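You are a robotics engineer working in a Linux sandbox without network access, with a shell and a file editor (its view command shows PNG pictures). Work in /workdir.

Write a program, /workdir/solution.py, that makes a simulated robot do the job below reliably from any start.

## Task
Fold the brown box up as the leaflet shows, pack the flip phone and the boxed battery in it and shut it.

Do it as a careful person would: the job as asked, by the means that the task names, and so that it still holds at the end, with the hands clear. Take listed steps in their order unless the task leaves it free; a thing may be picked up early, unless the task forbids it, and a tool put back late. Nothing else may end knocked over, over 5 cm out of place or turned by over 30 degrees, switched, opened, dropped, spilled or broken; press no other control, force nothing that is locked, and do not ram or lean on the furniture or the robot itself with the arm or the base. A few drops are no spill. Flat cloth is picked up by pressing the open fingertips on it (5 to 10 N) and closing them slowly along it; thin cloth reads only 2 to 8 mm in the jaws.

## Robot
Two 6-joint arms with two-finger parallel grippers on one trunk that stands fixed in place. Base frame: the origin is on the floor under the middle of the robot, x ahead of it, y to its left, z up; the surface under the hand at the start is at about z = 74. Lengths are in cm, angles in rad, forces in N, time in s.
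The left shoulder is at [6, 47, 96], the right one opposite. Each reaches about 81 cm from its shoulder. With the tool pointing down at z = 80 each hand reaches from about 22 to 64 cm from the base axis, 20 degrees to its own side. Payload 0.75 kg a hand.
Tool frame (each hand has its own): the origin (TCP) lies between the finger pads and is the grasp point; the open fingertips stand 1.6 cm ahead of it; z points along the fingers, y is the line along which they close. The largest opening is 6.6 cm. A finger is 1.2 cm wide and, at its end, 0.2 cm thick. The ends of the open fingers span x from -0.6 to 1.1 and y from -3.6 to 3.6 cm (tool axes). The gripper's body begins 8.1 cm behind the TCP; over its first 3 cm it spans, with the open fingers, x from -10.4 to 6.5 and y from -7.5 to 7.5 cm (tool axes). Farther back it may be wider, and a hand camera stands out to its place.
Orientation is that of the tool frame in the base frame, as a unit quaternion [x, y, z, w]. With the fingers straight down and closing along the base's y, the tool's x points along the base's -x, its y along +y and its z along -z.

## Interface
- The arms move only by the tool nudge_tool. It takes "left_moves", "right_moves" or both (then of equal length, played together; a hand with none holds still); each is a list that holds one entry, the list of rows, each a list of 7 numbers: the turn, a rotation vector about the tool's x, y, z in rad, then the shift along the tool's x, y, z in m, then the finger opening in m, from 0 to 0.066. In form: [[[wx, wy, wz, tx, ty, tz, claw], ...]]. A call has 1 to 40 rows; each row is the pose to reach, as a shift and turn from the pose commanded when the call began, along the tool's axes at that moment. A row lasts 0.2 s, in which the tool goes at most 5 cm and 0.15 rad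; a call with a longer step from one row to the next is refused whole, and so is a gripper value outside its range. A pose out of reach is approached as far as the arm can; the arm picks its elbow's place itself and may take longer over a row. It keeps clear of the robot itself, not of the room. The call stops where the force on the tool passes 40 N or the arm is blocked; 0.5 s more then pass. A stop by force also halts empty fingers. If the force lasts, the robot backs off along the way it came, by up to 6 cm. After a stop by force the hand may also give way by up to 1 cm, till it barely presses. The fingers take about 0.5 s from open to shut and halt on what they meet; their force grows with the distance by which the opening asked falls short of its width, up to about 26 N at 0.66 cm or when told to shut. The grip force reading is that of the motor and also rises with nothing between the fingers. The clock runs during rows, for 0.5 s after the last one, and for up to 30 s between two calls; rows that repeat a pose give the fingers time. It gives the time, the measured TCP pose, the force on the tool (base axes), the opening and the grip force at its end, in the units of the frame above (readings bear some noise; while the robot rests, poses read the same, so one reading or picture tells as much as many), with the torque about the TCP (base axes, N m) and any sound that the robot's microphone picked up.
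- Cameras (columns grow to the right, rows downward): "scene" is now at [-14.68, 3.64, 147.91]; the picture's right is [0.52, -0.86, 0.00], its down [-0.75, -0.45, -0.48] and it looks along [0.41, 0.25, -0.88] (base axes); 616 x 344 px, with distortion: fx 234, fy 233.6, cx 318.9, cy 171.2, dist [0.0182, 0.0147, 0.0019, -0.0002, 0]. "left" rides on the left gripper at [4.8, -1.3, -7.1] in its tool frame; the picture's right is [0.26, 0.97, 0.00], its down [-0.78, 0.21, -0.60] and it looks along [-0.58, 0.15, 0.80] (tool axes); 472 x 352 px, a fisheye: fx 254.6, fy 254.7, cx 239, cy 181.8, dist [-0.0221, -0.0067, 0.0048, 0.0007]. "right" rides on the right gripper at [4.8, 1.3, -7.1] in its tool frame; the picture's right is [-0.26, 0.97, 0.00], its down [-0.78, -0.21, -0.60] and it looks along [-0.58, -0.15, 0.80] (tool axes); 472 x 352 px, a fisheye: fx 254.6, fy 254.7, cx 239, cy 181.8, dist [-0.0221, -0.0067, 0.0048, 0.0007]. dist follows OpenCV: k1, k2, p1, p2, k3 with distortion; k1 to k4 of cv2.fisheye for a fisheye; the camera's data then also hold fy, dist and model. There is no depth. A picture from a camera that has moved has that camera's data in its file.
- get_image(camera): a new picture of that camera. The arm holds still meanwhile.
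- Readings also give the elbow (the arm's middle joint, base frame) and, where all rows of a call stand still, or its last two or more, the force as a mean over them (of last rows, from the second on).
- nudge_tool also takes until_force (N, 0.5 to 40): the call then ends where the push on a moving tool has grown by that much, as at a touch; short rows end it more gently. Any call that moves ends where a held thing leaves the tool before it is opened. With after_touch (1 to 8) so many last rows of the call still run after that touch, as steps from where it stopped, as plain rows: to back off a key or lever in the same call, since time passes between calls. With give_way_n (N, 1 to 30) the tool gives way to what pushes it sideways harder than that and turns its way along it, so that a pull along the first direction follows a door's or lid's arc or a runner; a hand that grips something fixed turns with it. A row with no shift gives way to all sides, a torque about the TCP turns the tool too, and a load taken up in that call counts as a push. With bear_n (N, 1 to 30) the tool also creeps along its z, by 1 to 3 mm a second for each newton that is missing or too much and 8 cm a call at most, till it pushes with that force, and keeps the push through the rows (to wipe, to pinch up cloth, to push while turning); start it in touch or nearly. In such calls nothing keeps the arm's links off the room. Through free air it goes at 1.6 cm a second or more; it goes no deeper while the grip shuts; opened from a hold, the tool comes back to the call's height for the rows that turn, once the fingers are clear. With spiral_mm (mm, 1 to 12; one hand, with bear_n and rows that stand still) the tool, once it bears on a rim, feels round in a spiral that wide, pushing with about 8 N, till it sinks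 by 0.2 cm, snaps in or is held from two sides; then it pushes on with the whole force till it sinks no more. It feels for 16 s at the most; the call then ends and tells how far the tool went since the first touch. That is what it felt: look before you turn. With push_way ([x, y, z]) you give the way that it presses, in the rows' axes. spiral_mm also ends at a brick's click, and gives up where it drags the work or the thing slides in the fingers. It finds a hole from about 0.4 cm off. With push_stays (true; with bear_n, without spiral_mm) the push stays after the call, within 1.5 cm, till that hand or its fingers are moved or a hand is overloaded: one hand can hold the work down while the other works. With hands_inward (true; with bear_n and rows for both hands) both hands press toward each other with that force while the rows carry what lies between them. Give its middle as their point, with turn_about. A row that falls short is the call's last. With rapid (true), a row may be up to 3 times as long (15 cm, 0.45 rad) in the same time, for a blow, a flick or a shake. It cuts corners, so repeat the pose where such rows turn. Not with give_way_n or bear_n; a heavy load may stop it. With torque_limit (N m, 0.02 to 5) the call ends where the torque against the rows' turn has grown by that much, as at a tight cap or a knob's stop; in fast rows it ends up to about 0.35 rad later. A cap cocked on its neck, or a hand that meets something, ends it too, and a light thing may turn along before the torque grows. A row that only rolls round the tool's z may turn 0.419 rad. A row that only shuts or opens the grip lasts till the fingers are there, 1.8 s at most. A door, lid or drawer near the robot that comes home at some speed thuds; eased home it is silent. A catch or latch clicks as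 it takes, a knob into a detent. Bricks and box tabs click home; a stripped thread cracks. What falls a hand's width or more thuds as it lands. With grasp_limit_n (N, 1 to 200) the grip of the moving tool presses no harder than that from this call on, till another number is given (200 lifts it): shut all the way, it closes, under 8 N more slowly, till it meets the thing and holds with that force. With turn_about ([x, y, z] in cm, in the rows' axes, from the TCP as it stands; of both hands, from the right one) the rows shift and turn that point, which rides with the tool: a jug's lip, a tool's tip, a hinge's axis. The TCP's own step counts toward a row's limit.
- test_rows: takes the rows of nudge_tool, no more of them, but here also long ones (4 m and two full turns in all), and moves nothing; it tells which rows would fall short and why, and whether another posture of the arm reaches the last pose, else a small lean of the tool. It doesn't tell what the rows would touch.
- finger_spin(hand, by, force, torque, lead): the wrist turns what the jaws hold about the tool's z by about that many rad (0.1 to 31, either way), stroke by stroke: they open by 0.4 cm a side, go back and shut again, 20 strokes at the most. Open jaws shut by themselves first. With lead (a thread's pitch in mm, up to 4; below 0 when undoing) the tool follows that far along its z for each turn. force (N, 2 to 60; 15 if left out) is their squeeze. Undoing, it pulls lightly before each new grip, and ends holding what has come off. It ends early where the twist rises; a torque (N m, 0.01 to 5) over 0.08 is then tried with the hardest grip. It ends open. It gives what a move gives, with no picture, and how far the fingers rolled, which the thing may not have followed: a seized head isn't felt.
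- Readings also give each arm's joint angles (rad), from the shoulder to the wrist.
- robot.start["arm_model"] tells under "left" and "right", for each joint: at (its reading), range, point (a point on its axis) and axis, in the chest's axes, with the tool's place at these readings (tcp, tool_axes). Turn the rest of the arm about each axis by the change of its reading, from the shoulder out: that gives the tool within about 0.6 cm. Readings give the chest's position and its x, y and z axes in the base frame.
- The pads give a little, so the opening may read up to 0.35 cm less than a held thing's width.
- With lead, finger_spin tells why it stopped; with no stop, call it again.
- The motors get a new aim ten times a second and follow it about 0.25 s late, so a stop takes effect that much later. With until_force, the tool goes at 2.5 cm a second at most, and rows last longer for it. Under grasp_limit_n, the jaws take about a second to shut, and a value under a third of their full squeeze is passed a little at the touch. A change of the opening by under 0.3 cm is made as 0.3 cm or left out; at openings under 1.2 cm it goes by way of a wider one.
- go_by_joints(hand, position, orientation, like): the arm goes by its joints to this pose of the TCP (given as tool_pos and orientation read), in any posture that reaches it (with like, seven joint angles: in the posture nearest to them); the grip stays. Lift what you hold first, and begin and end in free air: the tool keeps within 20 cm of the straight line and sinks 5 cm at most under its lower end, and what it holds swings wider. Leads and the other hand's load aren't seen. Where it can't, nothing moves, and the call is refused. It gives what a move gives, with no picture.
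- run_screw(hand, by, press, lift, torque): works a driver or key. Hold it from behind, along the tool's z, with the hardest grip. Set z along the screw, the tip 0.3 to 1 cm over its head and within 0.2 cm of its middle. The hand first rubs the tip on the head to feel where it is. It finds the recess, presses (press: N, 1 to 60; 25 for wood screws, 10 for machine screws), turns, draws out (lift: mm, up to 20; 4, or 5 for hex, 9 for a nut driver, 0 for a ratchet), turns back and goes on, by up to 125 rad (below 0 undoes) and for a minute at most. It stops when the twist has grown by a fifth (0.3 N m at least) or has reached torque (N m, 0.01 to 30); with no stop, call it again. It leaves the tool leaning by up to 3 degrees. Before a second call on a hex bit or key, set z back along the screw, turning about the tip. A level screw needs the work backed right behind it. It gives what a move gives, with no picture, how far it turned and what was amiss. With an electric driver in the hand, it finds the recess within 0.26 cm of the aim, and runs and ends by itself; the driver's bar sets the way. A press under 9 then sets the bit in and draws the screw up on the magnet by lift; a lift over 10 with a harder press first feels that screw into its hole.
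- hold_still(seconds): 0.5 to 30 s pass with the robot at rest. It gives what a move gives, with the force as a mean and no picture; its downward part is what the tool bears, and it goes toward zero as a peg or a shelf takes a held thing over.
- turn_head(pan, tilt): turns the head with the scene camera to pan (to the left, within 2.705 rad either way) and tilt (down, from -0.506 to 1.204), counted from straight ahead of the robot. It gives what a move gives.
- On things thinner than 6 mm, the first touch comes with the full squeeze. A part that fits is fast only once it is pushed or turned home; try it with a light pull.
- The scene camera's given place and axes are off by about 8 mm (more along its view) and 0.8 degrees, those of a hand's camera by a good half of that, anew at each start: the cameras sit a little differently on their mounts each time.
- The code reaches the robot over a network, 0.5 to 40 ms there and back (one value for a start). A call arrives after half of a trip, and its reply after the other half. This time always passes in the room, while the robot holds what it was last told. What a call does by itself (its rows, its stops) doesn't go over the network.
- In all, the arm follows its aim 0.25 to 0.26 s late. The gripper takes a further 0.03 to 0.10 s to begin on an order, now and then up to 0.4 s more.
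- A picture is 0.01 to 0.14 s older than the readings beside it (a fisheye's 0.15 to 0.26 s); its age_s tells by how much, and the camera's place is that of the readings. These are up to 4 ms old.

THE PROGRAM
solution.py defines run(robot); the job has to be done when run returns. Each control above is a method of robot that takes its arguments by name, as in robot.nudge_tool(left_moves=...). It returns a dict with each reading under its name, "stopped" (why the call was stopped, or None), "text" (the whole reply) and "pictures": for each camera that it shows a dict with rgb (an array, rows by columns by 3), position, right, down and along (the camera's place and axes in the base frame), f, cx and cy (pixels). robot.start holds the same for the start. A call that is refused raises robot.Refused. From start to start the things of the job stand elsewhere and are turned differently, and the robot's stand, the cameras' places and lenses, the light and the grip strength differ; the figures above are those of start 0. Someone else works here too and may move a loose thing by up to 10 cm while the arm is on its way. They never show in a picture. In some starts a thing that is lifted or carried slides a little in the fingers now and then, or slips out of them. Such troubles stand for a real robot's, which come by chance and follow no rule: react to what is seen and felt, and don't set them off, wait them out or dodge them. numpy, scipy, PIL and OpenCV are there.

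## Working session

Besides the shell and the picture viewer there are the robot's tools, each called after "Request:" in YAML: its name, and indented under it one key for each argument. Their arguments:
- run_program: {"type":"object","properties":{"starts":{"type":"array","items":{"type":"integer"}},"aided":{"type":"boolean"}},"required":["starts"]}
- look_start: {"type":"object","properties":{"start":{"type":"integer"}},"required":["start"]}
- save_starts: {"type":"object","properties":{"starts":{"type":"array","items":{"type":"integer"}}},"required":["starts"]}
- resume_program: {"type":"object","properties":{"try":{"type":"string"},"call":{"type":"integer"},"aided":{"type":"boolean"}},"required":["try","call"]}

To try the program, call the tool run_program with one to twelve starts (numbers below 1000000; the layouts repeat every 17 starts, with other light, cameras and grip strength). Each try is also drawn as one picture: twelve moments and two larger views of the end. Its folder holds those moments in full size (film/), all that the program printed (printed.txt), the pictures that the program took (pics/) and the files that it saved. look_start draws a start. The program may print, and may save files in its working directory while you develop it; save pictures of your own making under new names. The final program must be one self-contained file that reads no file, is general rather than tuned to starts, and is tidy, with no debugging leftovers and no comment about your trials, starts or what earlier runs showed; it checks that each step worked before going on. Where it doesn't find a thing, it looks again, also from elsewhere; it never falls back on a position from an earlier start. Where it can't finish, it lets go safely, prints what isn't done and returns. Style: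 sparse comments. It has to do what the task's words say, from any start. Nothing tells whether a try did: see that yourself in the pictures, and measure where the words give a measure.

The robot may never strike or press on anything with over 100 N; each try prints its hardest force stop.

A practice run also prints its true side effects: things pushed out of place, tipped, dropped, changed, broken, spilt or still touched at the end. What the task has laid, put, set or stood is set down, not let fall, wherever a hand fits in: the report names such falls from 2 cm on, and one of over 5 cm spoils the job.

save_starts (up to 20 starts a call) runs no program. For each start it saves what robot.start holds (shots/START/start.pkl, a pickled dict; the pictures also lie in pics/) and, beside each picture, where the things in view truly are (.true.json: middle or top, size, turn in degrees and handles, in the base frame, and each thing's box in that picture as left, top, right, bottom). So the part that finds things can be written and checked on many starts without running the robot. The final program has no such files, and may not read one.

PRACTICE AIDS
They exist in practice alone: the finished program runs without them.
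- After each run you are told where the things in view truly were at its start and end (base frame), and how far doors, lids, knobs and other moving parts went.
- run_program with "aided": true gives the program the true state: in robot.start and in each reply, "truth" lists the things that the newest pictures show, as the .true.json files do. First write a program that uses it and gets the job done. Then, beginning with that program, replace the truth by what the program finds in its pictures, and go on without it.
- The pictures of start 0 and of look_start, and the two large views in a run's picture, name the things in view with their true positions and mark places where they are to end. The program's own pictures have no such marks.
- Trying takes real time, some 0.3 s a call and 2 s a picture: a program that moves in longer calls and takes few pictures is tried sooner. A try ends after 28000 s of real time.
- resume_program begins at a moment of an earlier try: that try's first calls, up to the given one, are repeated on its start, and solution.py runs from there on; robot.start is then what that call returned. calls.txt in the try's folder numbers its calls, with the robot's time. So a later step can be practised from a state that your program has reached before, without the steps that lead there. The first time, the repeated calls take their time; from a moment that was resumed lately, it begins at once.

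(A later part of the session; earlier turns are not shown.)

```bash
cd /workdir && wc -l src/*.py dev/*.py && cat src/a_motion.py
```

```text
   327 src/a_motion.py
   442 src/b_vision.py
    58 src/c_things.py
   843 src/d_job.py
     1 dev/_saved.py
   161 dev/base.py
   132 dev/base_old.py
    14 dev/build.py
    31 dev/cam.py
    15 dev/e10.py
    22 dev/e11.py
    29 dev/e12.py
     8 dev/e13.py
    11 dev/e14.py
     7 dev/e15.py
     5 dev/e16.py
    12 dev/e17.py
    11 dev/e18.py
    18 dev/e19.py
    23 dev/e2.py
    22 dev/e20.py
     8 dev/e21.py
    26 dev/e22.py
    13 dev/e23.py
     9 dev/e24.py
    28 dev/e3.py
    24 dev/e4.py
    24 dev/e5.py
    17 dev/e6.py
    18 dev/e7.py
    25 dev/e8.py
    10 dev/e9.py
    28 dev/fit1.py
    16 dev/fit2.py
    37 dev/fit3.py
    44 dev/flat.py
    14 dev/fr.py
    16 dev/fr2.py
    19 dev/g1.py
    12 dev/g2.py
     8 dev/g3.py
    49 dev/g4.py
    81 dev/geo0.py
   102 dev/hooks.py
    33 dev/kin.py
    14 dev/lib.py
    39 dev/looks.py
    80 dev/mock.py
    44 dev/mock_old.py
     3 dev/off.py
    53 dev/p1.py
   222 dev/p2.py
    11 dev/saved.py
    16 dev/sheet.py
    17 dev/t_cal.py
    38 dev/t_cal2.py
     9 dev/x2.py
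    25 dev/x_pinch.py
  3424 total
"""Fold the brown mailer box, pack the flip phone and the boxed battery, and shut it.

Lengths are in cm and angles in degrees, except joint angles and rotation vectors.
The box frame has u toward the lid, v to the left of that and z up from the table.
"""
import re
from collections import namedtuple

import cv2
import numpy as np
from scipy.optimize import minimize
from scipy.spatial.transform import Rotation

TABLE = 74.0
UP = np.array([0.0, 0.0, 1.0])
ZERO = np.zeros(3)
rad = np.radians
norm = np.linalg.norm


class Trouble(Exception):
    """A step went wrong and may be tried again."""


class Failure(Exception):
    """The job cannot be finished."""


# ---------------------------------------------------------------- geometry

def sin(a):
    return np.sin(rad(a))


def cos(a):
    return np.cos(rad(a))


def wrap(a):
    return (a + 180) % 360 - 180


def unit(v):
    return np.asarray(v, float) / norm(v, axis=-1, keepdims=True)


def heading(a):
    return np.array([cos(a), sin(a), 0.0])


def rot(w):
    a = np.sqrt(w[0] * w[0] + w[1] * w[1] + w[2] * w[2])
    if a < 1e-12:
        return np.eye(3)
    K = np.array([[0, -w[2], w[1]], [w[2], 0, -w[0]], [-w[1], w[0], 0]]) / a
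    return np.eye(3) + np.sin(a) * K + (1 - np.cos(a)) * K @ K


def turn(axis, degrees):
    return rot(np.asarray(axis) * rad(degrees))


def rotvec(R):
    if np.trace(R) < 2.9:
        return Rotation.from_matrix(R).as_rotvec()
    return np.array([R[2, 1] - R[1, 2], R[0, 2] - R[2, 0], R[1, 0] - R[0, 1]]) * (9 - np.trace(R)) / 12


def ortho(R):
    u, _, vt = np.linalg.svd(R)
    return u @ vt


def frame(z, y):
    z = unit(z)
    y = unit(y - z * (y @ z))
    return np.column_stack([np.cross(y, z), y, z])


def slanted(way, elevation, roll=0):
    """Tool pointing along a level way and down by the elevation; at roll 0 the jaws are level."""
    return frame(way * cos(elevation) - UP * sin(elevation), np.cross(UP, way)) @ turn(UP, roll)


# ---------------------------------------------------------------- arms

JOINTS = [0, 1, 3, 4, 5, 6]
STIFFNESS = np.array([43, 265, 227, 10, 37, 10.4]) * 100
FRICTION = rad([0.25, 0.56, 0.52, 0.13, 0.15, 0.25])
OPEN = 6.6
TIP = np.array([0.25, 0.0, 1.6])

Aim = namedtuple('Aim', 'p R gap push tip')


def aim(p=None, R=None, gap=None, push=ZERO, tip=ZERO):
    """The tool point `tip` at p, pushing with a force; what is left out stays as it is."""
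    return Aim(None if p is None else p - R @ tip, R, gap, np.asarray(push, float), tip)


def fingertip(side, gap):
    return TIP + [0, side * gap / 2, 0]


def lowest(p, R, gap):
    return min((p + R @ fingertip(side, gap))[2] for side in (-1, 1)) - TABLE


class Chain:
    def __init__(self, start, side):
        model, chest = start['arm_model'][side], np.array(start['chest position'])
        self.at = np.array(model['at'])[JOINTS]
        self.range = np.array(model['range'])[JOINTS]
        self.points = np.array(model['point'])[JOINTS] + chest
        self.axes = unit(np.array(model['axis'])[JOINTS])
        self.tcp = np.array(model['tcp']) + chest
        self.R = ortho(np.array(model['tool_axes']).T)

    def forward(self, q):
        R, t = np.eye(3), ZERO
        points, axes = np.empty((6, 3)), np.empty((6, 3))
        for i in range(6):
            points[i], axes[i] = R @ self.points[i] + t, R @ self.axes[i]
            step = rot(axes[i] * (q[i] - self.at[i]))
            R, t = step @ R, step @ (t - points[i]) + points[i]
        return R @ self.tcp + t, R @ self.R, points, axes

    def pose(self, q):
        return self.forward(q)[:2]

    def torques(self, q, point, force):
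        points, axes = self.forward(q)[2:]
        return np.cross(axes, point - points) @ force

    def inverse(self, p, R, q, rounds=60):
        for _ in range(rounds):
            at, axes_at, points, axes = self.forward(q)
            error = np.r_[p - at, 20 * rotvec(R @ axes_at.T)]
            if norm(error) < 2e-3:
                break
            J = np.vstack([np.cross(axes, at - points).T, 20 * axes.T])
            step = np.linalg.solve(J.T @ J + 0.3 * np.eye(6), J.T @ error)
            q = np.clip(q + step * min(1, 0.3 / abs(step).max()), self.range[:, 0] + 0.03, self.range[:, 1] - 0.03)
        return q, norm(error)

    def posture(self, p, R, near):
        found = []
        for wrist in near[3:], (0, 1, 0), (0, 1, 2), (0, 1, -2), (1, 0.7, -2), (-1, 0.7, 2):
            q, error = self.inverse(p, R, np.r_[near[:3], wrist])
            if error < 0.02:
                found.append((abs(q - near).sum() + 3 * (abs(q[3]) > 1.9) + 3 * (q[4] < 0), q))
        return min(found, key=lambda f: f[0])[1] if found else None


class Hand:
    """Aims are true poses; the command lies beyond them by sag, friction, backlash and the wanted push."""

    def __init__(self, rig, side):
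        self.rig, self.side, self.chain = rig, side, Chain(rig.reading, side)
        self.offset, self.backlash, self.sag, self.way = np.zeros((4, 6))
        self.gap = float(np.clip(self.width(), 0, OPEN))
        self.sync()

    def width(self):
        return self.rig.reading[self.side + '_gripper_width']

    def read_pose(self):
        reading = self.rig.reading
        return (np.array(reading[self.side + '_tool_pos']),
                Rotation.from_quat(reading[self.side + '_orientation']).as_matrix())

    def read_joints(self):
        q = np.array(self.rig.reading[self.side + '_joint angles'])[JOINTS]
        return self.chain.inverse(*self.read_pose(), q, 3)[0]

    def joints(self):
        return self.read_joints() + self.offset - self.backlash * self.way

    def at(self, tip=ZERO):
        p, R = self.chain.pose(self.joints())
        return p + R @ tip

    def sync(self):
        self.command, self.q = self.read_pose(), self.joints()
        self.p, self.R = self.chain.pose(self.q)
        self.load, self.push, self.tip = np.zeros(6), ZERO, ZERO

    def calibrate(self, offset, backlash):
        self.q = self.q + offset - self.offset - (backlash - self.backlash) * self.way
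        self.offset, self.backlash = offset, backlash
        self.p, self.R = self.chain.pose(self.q)

    def path(self, aims, **options):
        self.rig.drive({self: aims}, **options)

    def shift(self, *steps, **options):
        self.path([aim(self.p + step, self.R) for step in steps], touch=True, **options)

    def settle(self):
        for _ in range(2):
            if norm(self.at() - self.p) < 0.15:
                break
            error = self.q - self.joints()
            large = abs(error) > rad(0.1)
            self.sag = self.sag + np.where(large & (error * self.way > 0), 0.6 * error, 0)
            self.way = np.where(large, np.sign(error), self.way)
            self.path([aim()])

    def travel(self, goal, height=6.5, **options):
        """Go through free air with the fingertips at least so high over the table."""
        if norm(self.p - goal.p) < 4 and norm(rotvec(self.R @ goal.R.T)) < 0.4:
            return self.path([goal], hold=1, **options)
        rise = height - lowest(self.p, self.R, self.gap)
        if rise > 0.3:
            self.shift(UP * rise, **options)
        above = max(0, height - lowest(goal.p, goal.R, goal.gap))
        end = self.chain.posture(goal.p + UP * above, goal.R, self.q)
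        if end is None:
            raise Trouble(f'the {self.side} hand cannot reach {goal.p.round()}')
        aims = []
        for q in np.linspace(self.q, end, int(abs(end - self.q).max() / 0.1) + 2)[1:]:
            p, R = self.chain.pose(q)
            aims.append(aim(p + UP * max(0, height - lowest(p, R, goal.gap)), R, goal.gap))
        self.path(aims, step=4.0, swing=0.135, hold=1, **options)
        if above:
            self.path([goal], hold=1, **options)


class Rig:
    def __init__(self, robot):
        self.robot, self.reading, self.clicks = robot, robot.start, 0
        self.left, self.right = Hand(self, 'left'), Hand(self, 'right')

    def call(self, name, **arguments):
        try:
            self.reading = getattr(self.robot, name)(**arguments)
        except self.robot.Refused as refusal:
            raise Trouble(f'{name} was refused: {refusal}')
        self.clicks += sum(line.count('click') for line in re.findall(r'heard:.*', self.reading['text']))

    def wait(self, seconds):
        self.call('hold_still', seconds=seconds)

    @staticmethod
    def interpolate(paths, step, swing):
        now = {hand: Aim(hand.p, hand.R, hand.gap, hand.push, hand.tip) for hand in paths}
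        for k in range(max(map(len, paths.values()))):
            goal = {hand: Aim(*(old if new is None else new for new, old in zip(aims[min(k, len(aims) - 1)], now[hand])))
                    for hand, aims in paths.items()}
            count = max(1, *(int(np.ceil(max(norm(goal[h].p - a.p) / step, norm(rotvec(a.R.T @ goal[h].R)) / swing,
                                             norm(goal[h].push - a.push) / 8 - 1) - 1e-6)) for h, a in now.items()))
            for f in np.arange(1, count + 1) / count:
                row = {}
                for hand, a in now.items():
                    b = goal[hand]
                    R, tip = a.R @ rot(rotvec(a.R.T @ b.R) * f), a.tip + (b.tip - a.tip) * f
                    point = (a.p + a.R @ a.tip) * (1 - f) + (b.p + b.R @ b.tip) * f
                    gap = a.gap + (b.gap - a.gap) * f
                    # narrow openings are asked for at once, as each change there goes by way of a wider one
                    gap = gap if gap > 1.3 else min(b.gap, 1.3)
                    row[hand] = Aim(point - R @ tip, R, gap, a.push + (b.push - a.push) * f, tip)
                yield row
            now = goal

    def plan(self, paths, step, swing):
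        state = {hand: (hand.command, hand.q, hand.load, hand.way) for hand in paths}
        rows = []
        for aims in self.interpolate(paths, step, swing):
            before, count = dict(state), 1
            for hand, a in aims.items():
                last, q0, load0, way = state[hand]
                q, error = hand.chain.inverse(a.p, a.R, q0)
                if error > 0.15:
                    raise Trouble(f'the {hand.side} hand cannot reach {a.p.round()}')
                load = hand.chain.torques(q, a.p + a.R @ a.tip, a.push) / STIFFNESS
                way = np.clip(way + (q + load - q0 - load0) / rad(0.12), -1, 1)
                p, R = hand.chain.pose(q - hand.offset + hand.sag + (FRICTION + hand.backlash) * way + load)
                state[hand] = (p, R), q, load, way
                count = max(count, int(norm(p - last[0]) / 4.9) + 1, int(norm(rotvec(last[1].T @ R)) / 0.147) + 1)
            for f in np.arange(1, count + 1) / count:
                rows.append({h: (self.between(before[h][0], state[h][0], f), aims[h], state[h][1:]) for h in aims})
        return rows

    @staticmethod
    def between(a, b, f):
        return a[0] + (b[0] - a[0]) * f, a[1] @ rot(rotvec(a[1].T @ b[1]) * f)

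    def send(self, rows, options):
        moves = {}
        for hand in rows[0]:
            p0, R0 = hand.command
            moves[hand.side + '_moves'] = [[
                np.r_[rotvec(R0.T @ R), R0.T @ (p - p0) / 100, np.clip(a.gap, 0, OPEN) / 100].tolist()
                for (p, R), a, _ in (row[hand] for row in rows)]]
        self.call('nudge_tool', **moves, **options)
        for hand, (command, a, state) in rows[-1].items():
            hand.command = command
            hand.p, hand.R, hand.gap, hand.push, hand.tip = a
            hand.q, hand.load, hand.way = state

    def drive(self, paths, step=3.0, swing=0.12, hold=0, touch=False, carry=False, **options):
        """Play the aims of one or both hands. Free moves also learn how far the joints sag."""
        before = {hand: hand.joints() for hand in paths}
        rows = self.plan(paths, step, swing)
        rows += [rows[-1]] * hold
        while rows:
            part, rows = rows[:40], rows[40:]
            self.send(part, options)
            why, text = self.reading['stopped'] or '', self.reading['text']
            if 'held thing left' in why and not carry:
                # a pinched flap that slides in the jaws is no reason to stop
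                row = re.search(r'row (\d+)', text)
                rows = part[max(int(row[1]) - 2, 0) if row else -1:] + rows
                for hand in paths:
                    hand.command = hand.read_pose()
                rows.insert(0, {h: (self.between(h.command, r[0], 0.5), *r[1:]) for h, r in rows[0].items()})
            elif why or 'out of reach' in text:
                for hand in paths:
                    hand.sync()
                raise Trouble(why or 'a pose was out of reach')
        for hand in paths:
            if not touch and not hand.push.any():
                q = hand.joints()
                moved = ((q - before[hand]) * hand.way > rad(0.2)) & (abs(hand.way) > 0.9)
                hand.sag = np.clip(hand.sag + np.where(moved, 0.5 * (hand.q - q), 0), -0.06, 0.06)
```

```bash
cd /workdir && sed -n 1,420p src/d_job.py
```

```text
# ---------------------------------------------------------------- the job

TOUCH = 0.17
SIDES_STATION, HEM_STATION, WINGS_STATION, LID_STATION = (31.5, 13, 8), (38.7, 3, 86), (38.5, 3, 74), (37.5, 3, 88)
PARK = {'left': aim(np.array([35.0, 40, 97]), slanted(heading(-15), 80), OPEN),
        'right': aim(np.array([32.0, -22, 93]), slanted(heading(45), 80), OPEN)}
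# a point of the crease, the way into the flap, and the flap's length
FLAPS = {'left side': ((1.5, 9.15), (0, 1), 4.3), 'right side': ((1.5, -9.15), (0, -1), 4.3),
         'left lid wing': ((16.2, 8.73), (0, 1), 3.49), 'right lid wing': ((16.2, -8.73), (0, -1), 3.49),
         'lid flap': ((20.33, 0), (1, 0), 3.5), 'inner wall': ((-10.3, 0), (-1, 0), 4.39)}
HAND_CORNERS = np.array([(x, s * y, z) for x, y, z in ((2.8, 7.5, -7.5), (-2.8, 7.5, -7.5), (6.8, 2.5, -7.4),
                                                       (-12, 2.3, -9)) for s in (-1, 1)])


def strain(hand, aims, margin=0.0):
    """How awkward a run of aims is at its worst: wrist angles, stretch, nearness to the stand and the bench's back."""
    q, worst = hand.chain.posture(aims[0].p, aims[0].R, hand.q), 0
    for p, R, *_ in aims:
        q, error = (None, 1) if q is None else hand.chain.inverse(p, R, q)
        x, y, z = (p + HAND_CORNERS @ R.T).T
        stand = np.minimum(21.5 - x, 86 - z).max()
        stretch = max(norm(p - 20 * R[:, 2] + UP * up - hand.chain.points[1]) for up in (0, 8))
        if error > 0.02 or stand > 2 or stretch > 60:
            return np.inf
        cramped = max(0, stand + margin, *(x - 0.35 * (z - TABLE) - 57) / 2, *(y - 58))
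        worst = max(worst, q[5] ** 2 + 30 * max(0, 0.45 - abs(q[4])) + 4 * max(0, stretch - 57.5) + 3 * cramped)
    return worst


def polar(angle):
    return np.array([cos(angle), sin(angle)])


def inner_wall_point(front, fold, reach=3.0):
    """u and z on the outside of the inner wall, with the front wall and both hem creases turned so far."""
    way = 4.33 * polar(front) + 0.64 * polar(front + fold / 2) + reach * polar(front + fold)
    return (way + CARD / 2 * polar(front + fold - 90)) * [-1, 1] + [-5.65, CARD / 2]


def lid_point(back, lid, reach):
    return [5.65, CARD / 2] + 4.34 * polar(back) + reach * polar(back + lid) + CARD / 2 * polar(back + lid - 90)


def flap_point(back, lid, flap, off):
    way = 4.34 * polar(back) + 10.34 * polar(back + lid) + 2.4 * polar(back + lid + flap)
    return [5.65, CARD / 2] + way + (0.35 + off) * polar(back + lid + flap - 90)


class Job:
    def __init__(self, robot):
        self.rig = Rig(robot)
        self.left, self.right = self.rig.left, self.rig.right
        self.tracker = Tracker()
        self.casts = {name: table_cast(picture['rgb']) for name, picture in robot.start['pictures'].items()}
        self.places = {}
        self.held = None

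    # ---- the box as last seen

    @property
    def axes(self):
        return rot(UP * self.tracker.x[2])

    @property
    def U(self):
        return self.axes[:, 0]

    @property
    def V(self):
        return self.axes[:, 1]

    def pose(self):
        return np.r_[self.tracker.x[:2], np.degrees(self.tracker.x[2])]

    def at(self, u, v, z=0.0):
        return np.r_[self.tracker.x[:2], TABLE + TOUCH] + self.axes @ (u, v, z)

    def local(self, points):
        return (points - self.at(0, 0)) @ self.axes

    def angle(self, *panels):
        return np.degrees(sum(self.tracker.x[self.tracker.index(panel)] for panel in panels))

    def expect(self, panel, angle, spread):
        self.tracker.assume(self.tracker.index(panel), rad(angle), rad(spread))

    def disturb(self, shift, *panels):
        self.tracker.loosen(np.arange(3), np.r_[shift, shift, rad(3 * shift)])
        for panel in panels:
            self.tracker.loosen(self.tracker.index(panel), rad(1.8))

    def card_points(self):
        blank = self.tracker.blank
        R, t = blank.place(self.tracker.x[SHAPE])
        return np.einsum('nij,nj->ni', R[blank.panel], blank.point) + t[blank.panel]

    def safe_height(self):
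        return max(6.5, self.card_points()[:, 2].max() - TABLE + 2)

    # ---- looking

    def view(self, hand=None):
        camera = hand.side if hand else 'scene'
        view = View(self.rig.robot.get_image(camera=camera)['pictures'][camera], self.casts[camera], hand)
        if hand:
            self.tracker.arm_moved(view)
        return view

    def track(self, views):
        for view in views:
            for thing, place in self.places.items():
                pixels = view.project(corners(thing, place, 0.4), *self.tracker.camera(view, self.tracker.x)[:2])
                if abs(pixels).max() < 1000:
                    cv2.fillConvexPoly(view.hidden, cv2.convexHull(pixels.astype(np.int32)), 1)
        x, P, shares = self.tracker.fit(views)
        shares = [share for share in shares if not np.isnan(share)]
        if not shares or min(shares) < 0.55:
            return False
        self.tracker.accept(views, x, P)
        for hand in self.left, self.right:
            hand.calibrate(*self.tracker.arm_errors(hand.side))
        return True

    def look(self, *hands):
        """Fit the box to new pictures of these hands and of the scene camera."""
        self.disturb(0.05)
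        views = [self.view(hand) for hand in hands] + [self.view()]
        if not (self.track(views) or self.find_box(views[-1]) and self.track(views)):
            raise Trouble('the box is not where it should be')
        return views

    def find_box(self, view):
        pose, share = self.tracker.search(view)
        if share < 0.35:
            return False
        self.tracker.assume(np.arange(3), pose, np.r_[1.2, 1.2, rad(4)])
        return self.track([view])

    def approach(self, hand, goal):
        """Go to an aim that depends on the box, look from there, and follow if the box lies elsewhere."""
        for _ in range(3):
            self.travel(hand, goal())
            self.look(hand)
            if norm(goal().p - hand.p) < 2.5:
                return
        raise Trouble('the box keeps moving')

    def travel(self, hand, goal):
        hand.travel(goal, self.safe_height())

    def park(self, *hands):
        for hand in hands:
            if norm(hand.p - PARK[hand.side].p) > 2:
                hand.travel(PARK[hand.side], self.safe_height() + 4)

    def survey(self):
        for pan, tilt in (0.25, 0.95), (0.6, 1.0), (-0.1, 1.0):
            self.rig.call('turn_head', pan=pan, tilt=tilt)
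            self.park(self.right, self.left)
            if self.find_box(self.view()):
                break
        else:
            raise Trouble('the box is not in sight')
        for hand, views in ((self.left, ((0, 85, -30), (25, 62, 0), (0, 85, 45), (-35, 52, 0), (-40, 52, -80), (10, 80, -50))),
                            (self.right, ((0, 70, 0), (-20, 55, 0), (0, 72, -50), (25, 55, 0), (25, 50, 80), (5, 72, 50)))):
            shoulder = hand.chain.points[1] * [1, 1, 0] + UP * TABLE
            way = self.at(2, 0) - shoulder
            target = shoulder + unit(way) * np.clip(norm(way), 45, 62)
            for swing, elevation, roll in views:
                R = slanted(unit(turn(UP, swing) @ way), elevation, roll)
                self.travel(hand, aim(target - R[:, 2] * 13 / sin(elevation), R, OPEN, tip=TIP))
                self.look(hand)
            self.park(hand)

    # ---- moving the box

    def upright(self, hand, point, line):
        """The sense along a level line that suits the wrist for jaws pointing down, and the tool's axes."""
        inward = hand.chain.points[1] - point
        sense = 1 if frame(-UP, line)[:, 0] @ inward > 0 else -1
        return sense, frame(-UP, sense * line)

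    def drag(self, hand, point, shift, force):
        """Press the shut fingers on a flat thing and slide it over the table; gives how far they went."""
        options = [turn(heading(a), lean) @ frame(-UP, heading(yaw)) for yaw in (45, 90, 135)
                   for lean, a in [(0, 0)] + [(lean, a) for lean in (15, 30) for a in range(0, 360, 60)]]
        costs = [strain(hand, [aim(p, R, tip=TIP) for p in (point, point + shift)], 3) + 8 * (1 + R[2, 2]) for R in options]
        if np.isinf(min(costs)):
            raise Trouble('a thing lies out of reach')
        R, down = options[np.argmin(costs)], -UP * force

        def tips(step, z, push=ZERO):
            return aim(point + step + UP * z, R, 0, push, TIP)

        self.travel(hand, tips(ZERO, 5.5))
        hand.path([tips(ZERO, 1)])
        hand.settle()
        hand.path([tips(ZERO, 0), tips(ZERO, 0, down)], step=0.6)
        hand.path([tips(shift, 0, down + 0.2 * force * unit(shift))], step=1)
        shift = (hand.at(TIP) - point) * [1, 1, 0]
        hand.path([tips(shift, 0, down), tips(shift, 0.3), tips(shift, 6.5), aim(gap=OPEN)], touch=True, hold=3)
        return shift

    def slide_box(self, station):
        u, v, _ = np.clip(self.local(np.array([36, 20, 0])), (-1.5, -5, 0), (2.5, 5, 0))
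        shift = np.r_[station[:2] - self.pose()[:2], 0]
        self.tracker.x[:2] += self.drag(self.left, self.at(u, v, CARD), shift, 9)[:2]
        self.disturb(1.0)
        self.look(self.left)

    @staticmethod
    def on_side(pose, sense, z, gap):
        """Jaws astride the left side, for a pose of the box."""
        across = heading(pose[2] + 90)
        return aim(np.r_[pose[:2], TABLE + 3.9 + z] + 9.2 * across, frame(-UP, sense * across), gap)

    def way_to(self, station, sense):
        start = self.pose()
        return [self.on_side(start + (station - start) * (f * f, f, f), sense, 0.3, 0) for f in np.linspace(0, 1, 9)]

    def carry_box(self, station, sense):
        """Take the box by its left side and bring it round, just clear of the table."""
        hand = self.left
        self.approach(hand, lambda: self.on_side(self.pose(), sense, 4.5, OPEN))
        hand.path([self.on_side(self.pose(), sense, 3.2, 4.5)])
        hand.settle()
        hand.path([self.on_side(self.pose(), sense, 0, 4.5)], step=1.2)
        hand.path([aim(gap=0)], hold=4, touch=True, grasp_limit_n=200)
        hand.path(self.way_to(station, sense), step=1.2, swing=0.07, touch=True, hold=1)
        hand.path([self.on_side(station, sense, 0, 0), aim(gap=3.5)], touch=True, hold=3)
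        hand.path([self.on_side(station, sense, 4.5, 3.5), aim(gap=OPEN)], touch=True, hold=3)
        self.tracker.x[:3] = *station[:2], rad(station[2])
        self.disturb(1.0, 'left side')
        self.look(hand)

    def move_box(self, station, within=1.5):
        """Pressing on the base slides the box; turning it needs a side that stands."""
        station, handle = np.array(station, float), self.angle('left side') > 68
        for _ in range(5):
            if (abs(self.pose() - station) / (1, 1, 3))[:2 + handle].max() < within:
                return
            self.park(self.right)
            cost, sense = min((strain(self.left, self.way_to(station, sense)), sense) for sense in (1, -1))
            if handle and cost < np.inf:
                self.carry_box(station, sense)
            else:
                self.slide_box(station)
        raise Trouble('the box does not go to its place')

    def hold_down(self, hand, u, v, way, elevation, gap, force=15):
        tip = np.array([0.74, 0, 1.6])

        def tips(z, push=0):
            return aim(self.at(u, v, CARD + z), slanted(way * self.U, elevation), gap, -UP * push, tip)

        self.approach(hand, lambda: tips(7))
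        hand.path([tips(1.2)])
        hand.settle()
        hand.path([tips(0), tips(0, force)], step=0.6)
        self.disturb(0.2)

    def let_go(self, hand):
        hand.shift(UP * 0.3, UP * 8)

    # ---- sides, wings and flap

    def bend(self, hand, name, goal, dwell, count):
        """One pass: the inner finger presses beside the crease while the outer one brings the flap up."""
        crease, way, length = FLAPS[name]
        panels = ('wall top', name) if name == 'inner wall' else (name,)
        sense = self.upright(hand, self.at(*crease), self.axes @ (*way, 0))[0]
        press, pitch = 15, 14 * (name == 'inner wall')

        def start():
            angle = max(self.angle(*panels), 0)
            edge = length * cos(angle) + CARD / 2 * sin(angle)
            return angle, edge, max(-length, edge + 0.55 - OPEN)

        def jaws(s, z, lean, gap, asked=None, down=0, back=0):
            out = self.axes @ (*way, 0)
            R = turn(np.cross(out, UP), lean) @ turn(out, pitch) @ frame(-UP, sense * out)
            return aim(self.at(*crease, z + 0.5 * sin(pitch)) + out * s, R,
                       gap if asked is None else np.clip(asked, 0, OPEN), -UP * down - out * back,
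                       fingertip(-sense, gap))

        def felt():
            gap = hand.width()
            return (hand.at(fingertip(-sense, gap)) - self.at(*crease)) @ self.axes @ (*way, 0), gap

        def span(lean):
            high = max(0, length * sin(angle) - 0.2)
            return -s * cos(lean) + np.sqrt(max(length ** 2 - (high - s * sin(lean)) ** 2, 0))

        def on_face(fold):
            x, z = min(2.6, -0.68 * s) * polar(fold) + CARD / 2 * polar(fold - 90) - (s, CARD / 2)
            return np.degrees(np.arctan2(z, x)), np.hypot(x, z)

        if norm(jaws(start()[2], 6.5, 0, OPEN).p - hand.p) > 2.5 or hand.R[:, 1] @ self.axes @ (*way, 0) * sense < 0.9:
            self.approach(hand, lambda: jaws(start()[2], 6.5, 0, OPEN))
        angle, edge, s = start()
        flat = angle < 9
        first = (-2.3, -1.6, -3.2)[count % 3] if flat else -1
        hand.path([jaws(s, length * sin(angle) + 1.2, first, OPEN)])
        hand.settle()
        hand.path([jaws(s, CARD, first, OPEN), jaws(s, CARD, first, OPEN, down=press - 3)], step=0.6)
        self.disturb(0.8)
        hand.path([jaws(s, CARD, first, edge - s, edge - s - 0.7, press, 2 * flat)], hold=3,
                  grasp_limit_n=200 if flat else 12 if angle < 27 else 16)
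        s, gap = felt()
        if angle < 27:
            lean = 32 if flat or pitch else 40
            self.expect(name, *((angle + 4, 3.5) if pitch else (angle + 16, 11)))
            leans = np.r_[np.arange(first + 1, 3, 1.0), np.linspace(4, lean, 8)]
            hand.path([jaws(s, CARD, f, span(f), span(f) - 1.3, press) for f in leans], hold=6, grasp_limit_n=11)
        else:
            self.expect(name, max(angle, 0.54 * goal), 11)
            if name.endswith('side'):
                self.expect(name.replace('side', 'front ear'), -3, 4)
                self.expect(name.replace('side', 'back ear'), -3, 4)
            lean, narrow = on_face(min(goal, 120))
            gaps = [(f, max(span(f), narrow)) for f in np.linspace(0, lean, 9)[1:]]
            hand.path([jaws(s, CARD, f, g, g - 0.6, press) for f, g in gaps]
                      + [jaws(s, CARD, lean, g, g - 0.5, press) for g in np.arange(gaps[-1][1] - 0.5, narrow, -0.5)])
            gaps = [on_face(fold) for fold in np.linspace(min(goal, 120), goal, 4)]
            hand.path([jaws(s, CARD, f, g, g - 0.35, press) for f, g in gaps], hold=2, grasp_limit_n=200)
            lean = gaps[-1][0]
            self.rig.wait(dwell)
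        s, gap = felt()
        hand.path([jaws(s, CARD, lean, g, down=12) for g in np.linspace(gap, OPEN, int((OPEN - gap) / 0.6) + 2)[1:]]
                  + [jaws(s, CARD, lean / 2, OPEN, down=10), jaws(s, CARD + 0.5, 5, OPEN), jaws(s, 6.5, 0, OPEN)],
                  touch=True, hold=2)
        self.look(hand)

    def fold(self, name, station, goal, enough, dwell):
        """Creases keep about 0.6 of a bend, so each is bent well past its place, and farther if it springs back."""
        tries = 0
        for count in range(14):
            angle = self.angle(name)
            if angle > enough - 2 * max(tries - 1, 0):
                return
            tries += angle > 0.8 * enough
            self.move_box(station, 3 if count else 2)
            self.bend(self.left, name, goal + 5 * tries, dwell, count)
        raise Trouble(f'the {name} does not stay up')

    def fold_sides(self):
        x, y, angle = self.pose()
        nearest = 31.5 + 10 * max(sin(angle), 0) ** 2
        self.fold('left side', (max(nearest, min(x, 38)), np.clip(y, 10, 16), angle), 150, 87.5, 12)
        self.fold('right side', SIDES_STATION, 150, 87.5, 12)

    def fold_lid_flaps(self):
        self.fold('right lid wing', WINGS_STATION, 160, 90, 6)
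        self.fold('left lid wing', WINGS_STATION, 160, 90, 6)
        self.fold('lid flap', WINGS_STATION, 108, 52, 3)

    # ---- ears

    def fold_ear(self, hand, end, side, pitch):
        """Sweep an ear in with the outer finger, then clamp it toward its side with both."""
        wall = 'left side' if side > 0 else 'right side'
        name = wall[:-4] + ('front ear' if end < 0 else 'back ear')
        sense = self.upright(hand, self.at(0, 0), side * self.V)[0]

        def finger(place, z, gap, which):
            v = 9.15 + place[1] + min(z, 2.2) * cos(self.angle(wall))
            R = turn(end * self.V, pitch) @ frame(-UP, sense * side * self.V)
            return aim(self.at(end * (5.38 + place[0]), side * v, z), R, gap, tip=fingertip(which * sense, gap))

        def arc(fold, reach, thick=0.0):
            off = CARD / 2 + 0.5 * abs(sin(fold)) + thick * max(cos(fold), 0)
            return reach * polar(-fold) + off * polar(90 - fold)

        def spread(fold):
            return np.clip(1.3 - arc(fold, reach, 0.9)[1], 0.5, OPEN)

        def clamp(fold, slack):
            return finger(arc(fold, reach), 2.0, slack - arc(fold, reach)[1], -1)

        for _ in range(5):
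            if self.angle(name) > 82:
                return
            if self.angle(name) < 40:
                reach, z = (4.0, 1.3) if end < 0 else (3.2, 1.6)
                self.approach(hand, lambda: finger(arc(self.angle(name), reach) + (0, 1.2), 6.5, 4.5, 1))
                angle = self.angle(name)
                hand.path([finger(arc(angle, reach) + (0, 1.2), 5.5, 4.5, 1)])
                hand.settle()
                hand.path([finger(arc(angle, reach) + (0, 1.2), z, 4.5, 1)], step=1.5)
                self.expect(name, 50, 14)
                folds = np.r_[np.linspace(angle, 40, 7), np.linspace(40, 105, 7)]
                hand.path([finger(arc(f, reach), z, 4.5, 1) for f in folds], touch=True, hold=1)
                hand.path([finger(arc(f, reach), z, 4.5, 1) for f in (80, 60, 35)]
                          + [finger(arc(30, reach), 6.5, 4.5, 1)], touch=True, hold=2)
            else:
                reach = 3.5 if end < 0 else 3.2
                if norm(finger(arc(30, reach), 6.5, 4.5, 1).p - hand.p) > 5:
                    self.approach(hand, lambda: finger(arc(30, reach), 6.5, 4.5, 1))
                angle = self.angle(name) - 20
                self.travel(hand, finger(arc(angle, reach, 0.9), 6.5, 0.5, -1))
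                hand.path([finger(arc(angle, reach, 0.9), 2.0, 0.5, -1)], step=1.5)
                self.expect(name, 86, 10)
                hand.path([finger(arc(f, reach, 0.9), 2.0, spread(f), -1) for f in np.linspace(angle, 100, 6)],
                          touch=True)
                hand.path([clamp(f, CARD / 2 + max(0, (125 - f) / 15)) for f in np.linspace(100, 155, 9)[1:]],
                          touch=True, hold=2, grasp_limit_n=15)
                self.rig.wait(4)
                hand.path([clamp(f, 1) for f in np.linspace(155, 100, 5)[1:]]
                          + [finger(arc(75, reach), z, spread(100), -1) for z in (3, 6.5)], touch=True, hold=2)
            self.disturb(0.2, wall)
            self.look(hand)
        raise Trouble(f'the {name} does not stay in')

    def fold_ears(self):
        for end, worker, holder, spot, pitches in ((-1, self.right, self.left, (9, -1.5, -1, 48), (18, 20)),
                                                   (1, self.left, self.right, (-8.5, 0, 1, 50), (12, 16))):
            which = ' front ear' if end < 0 else ' back ear'
            if min(self.angle('left' + which), self.angle('right' + which)) > 82:
                continue
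            self.move_box(HEM_STATION)
```

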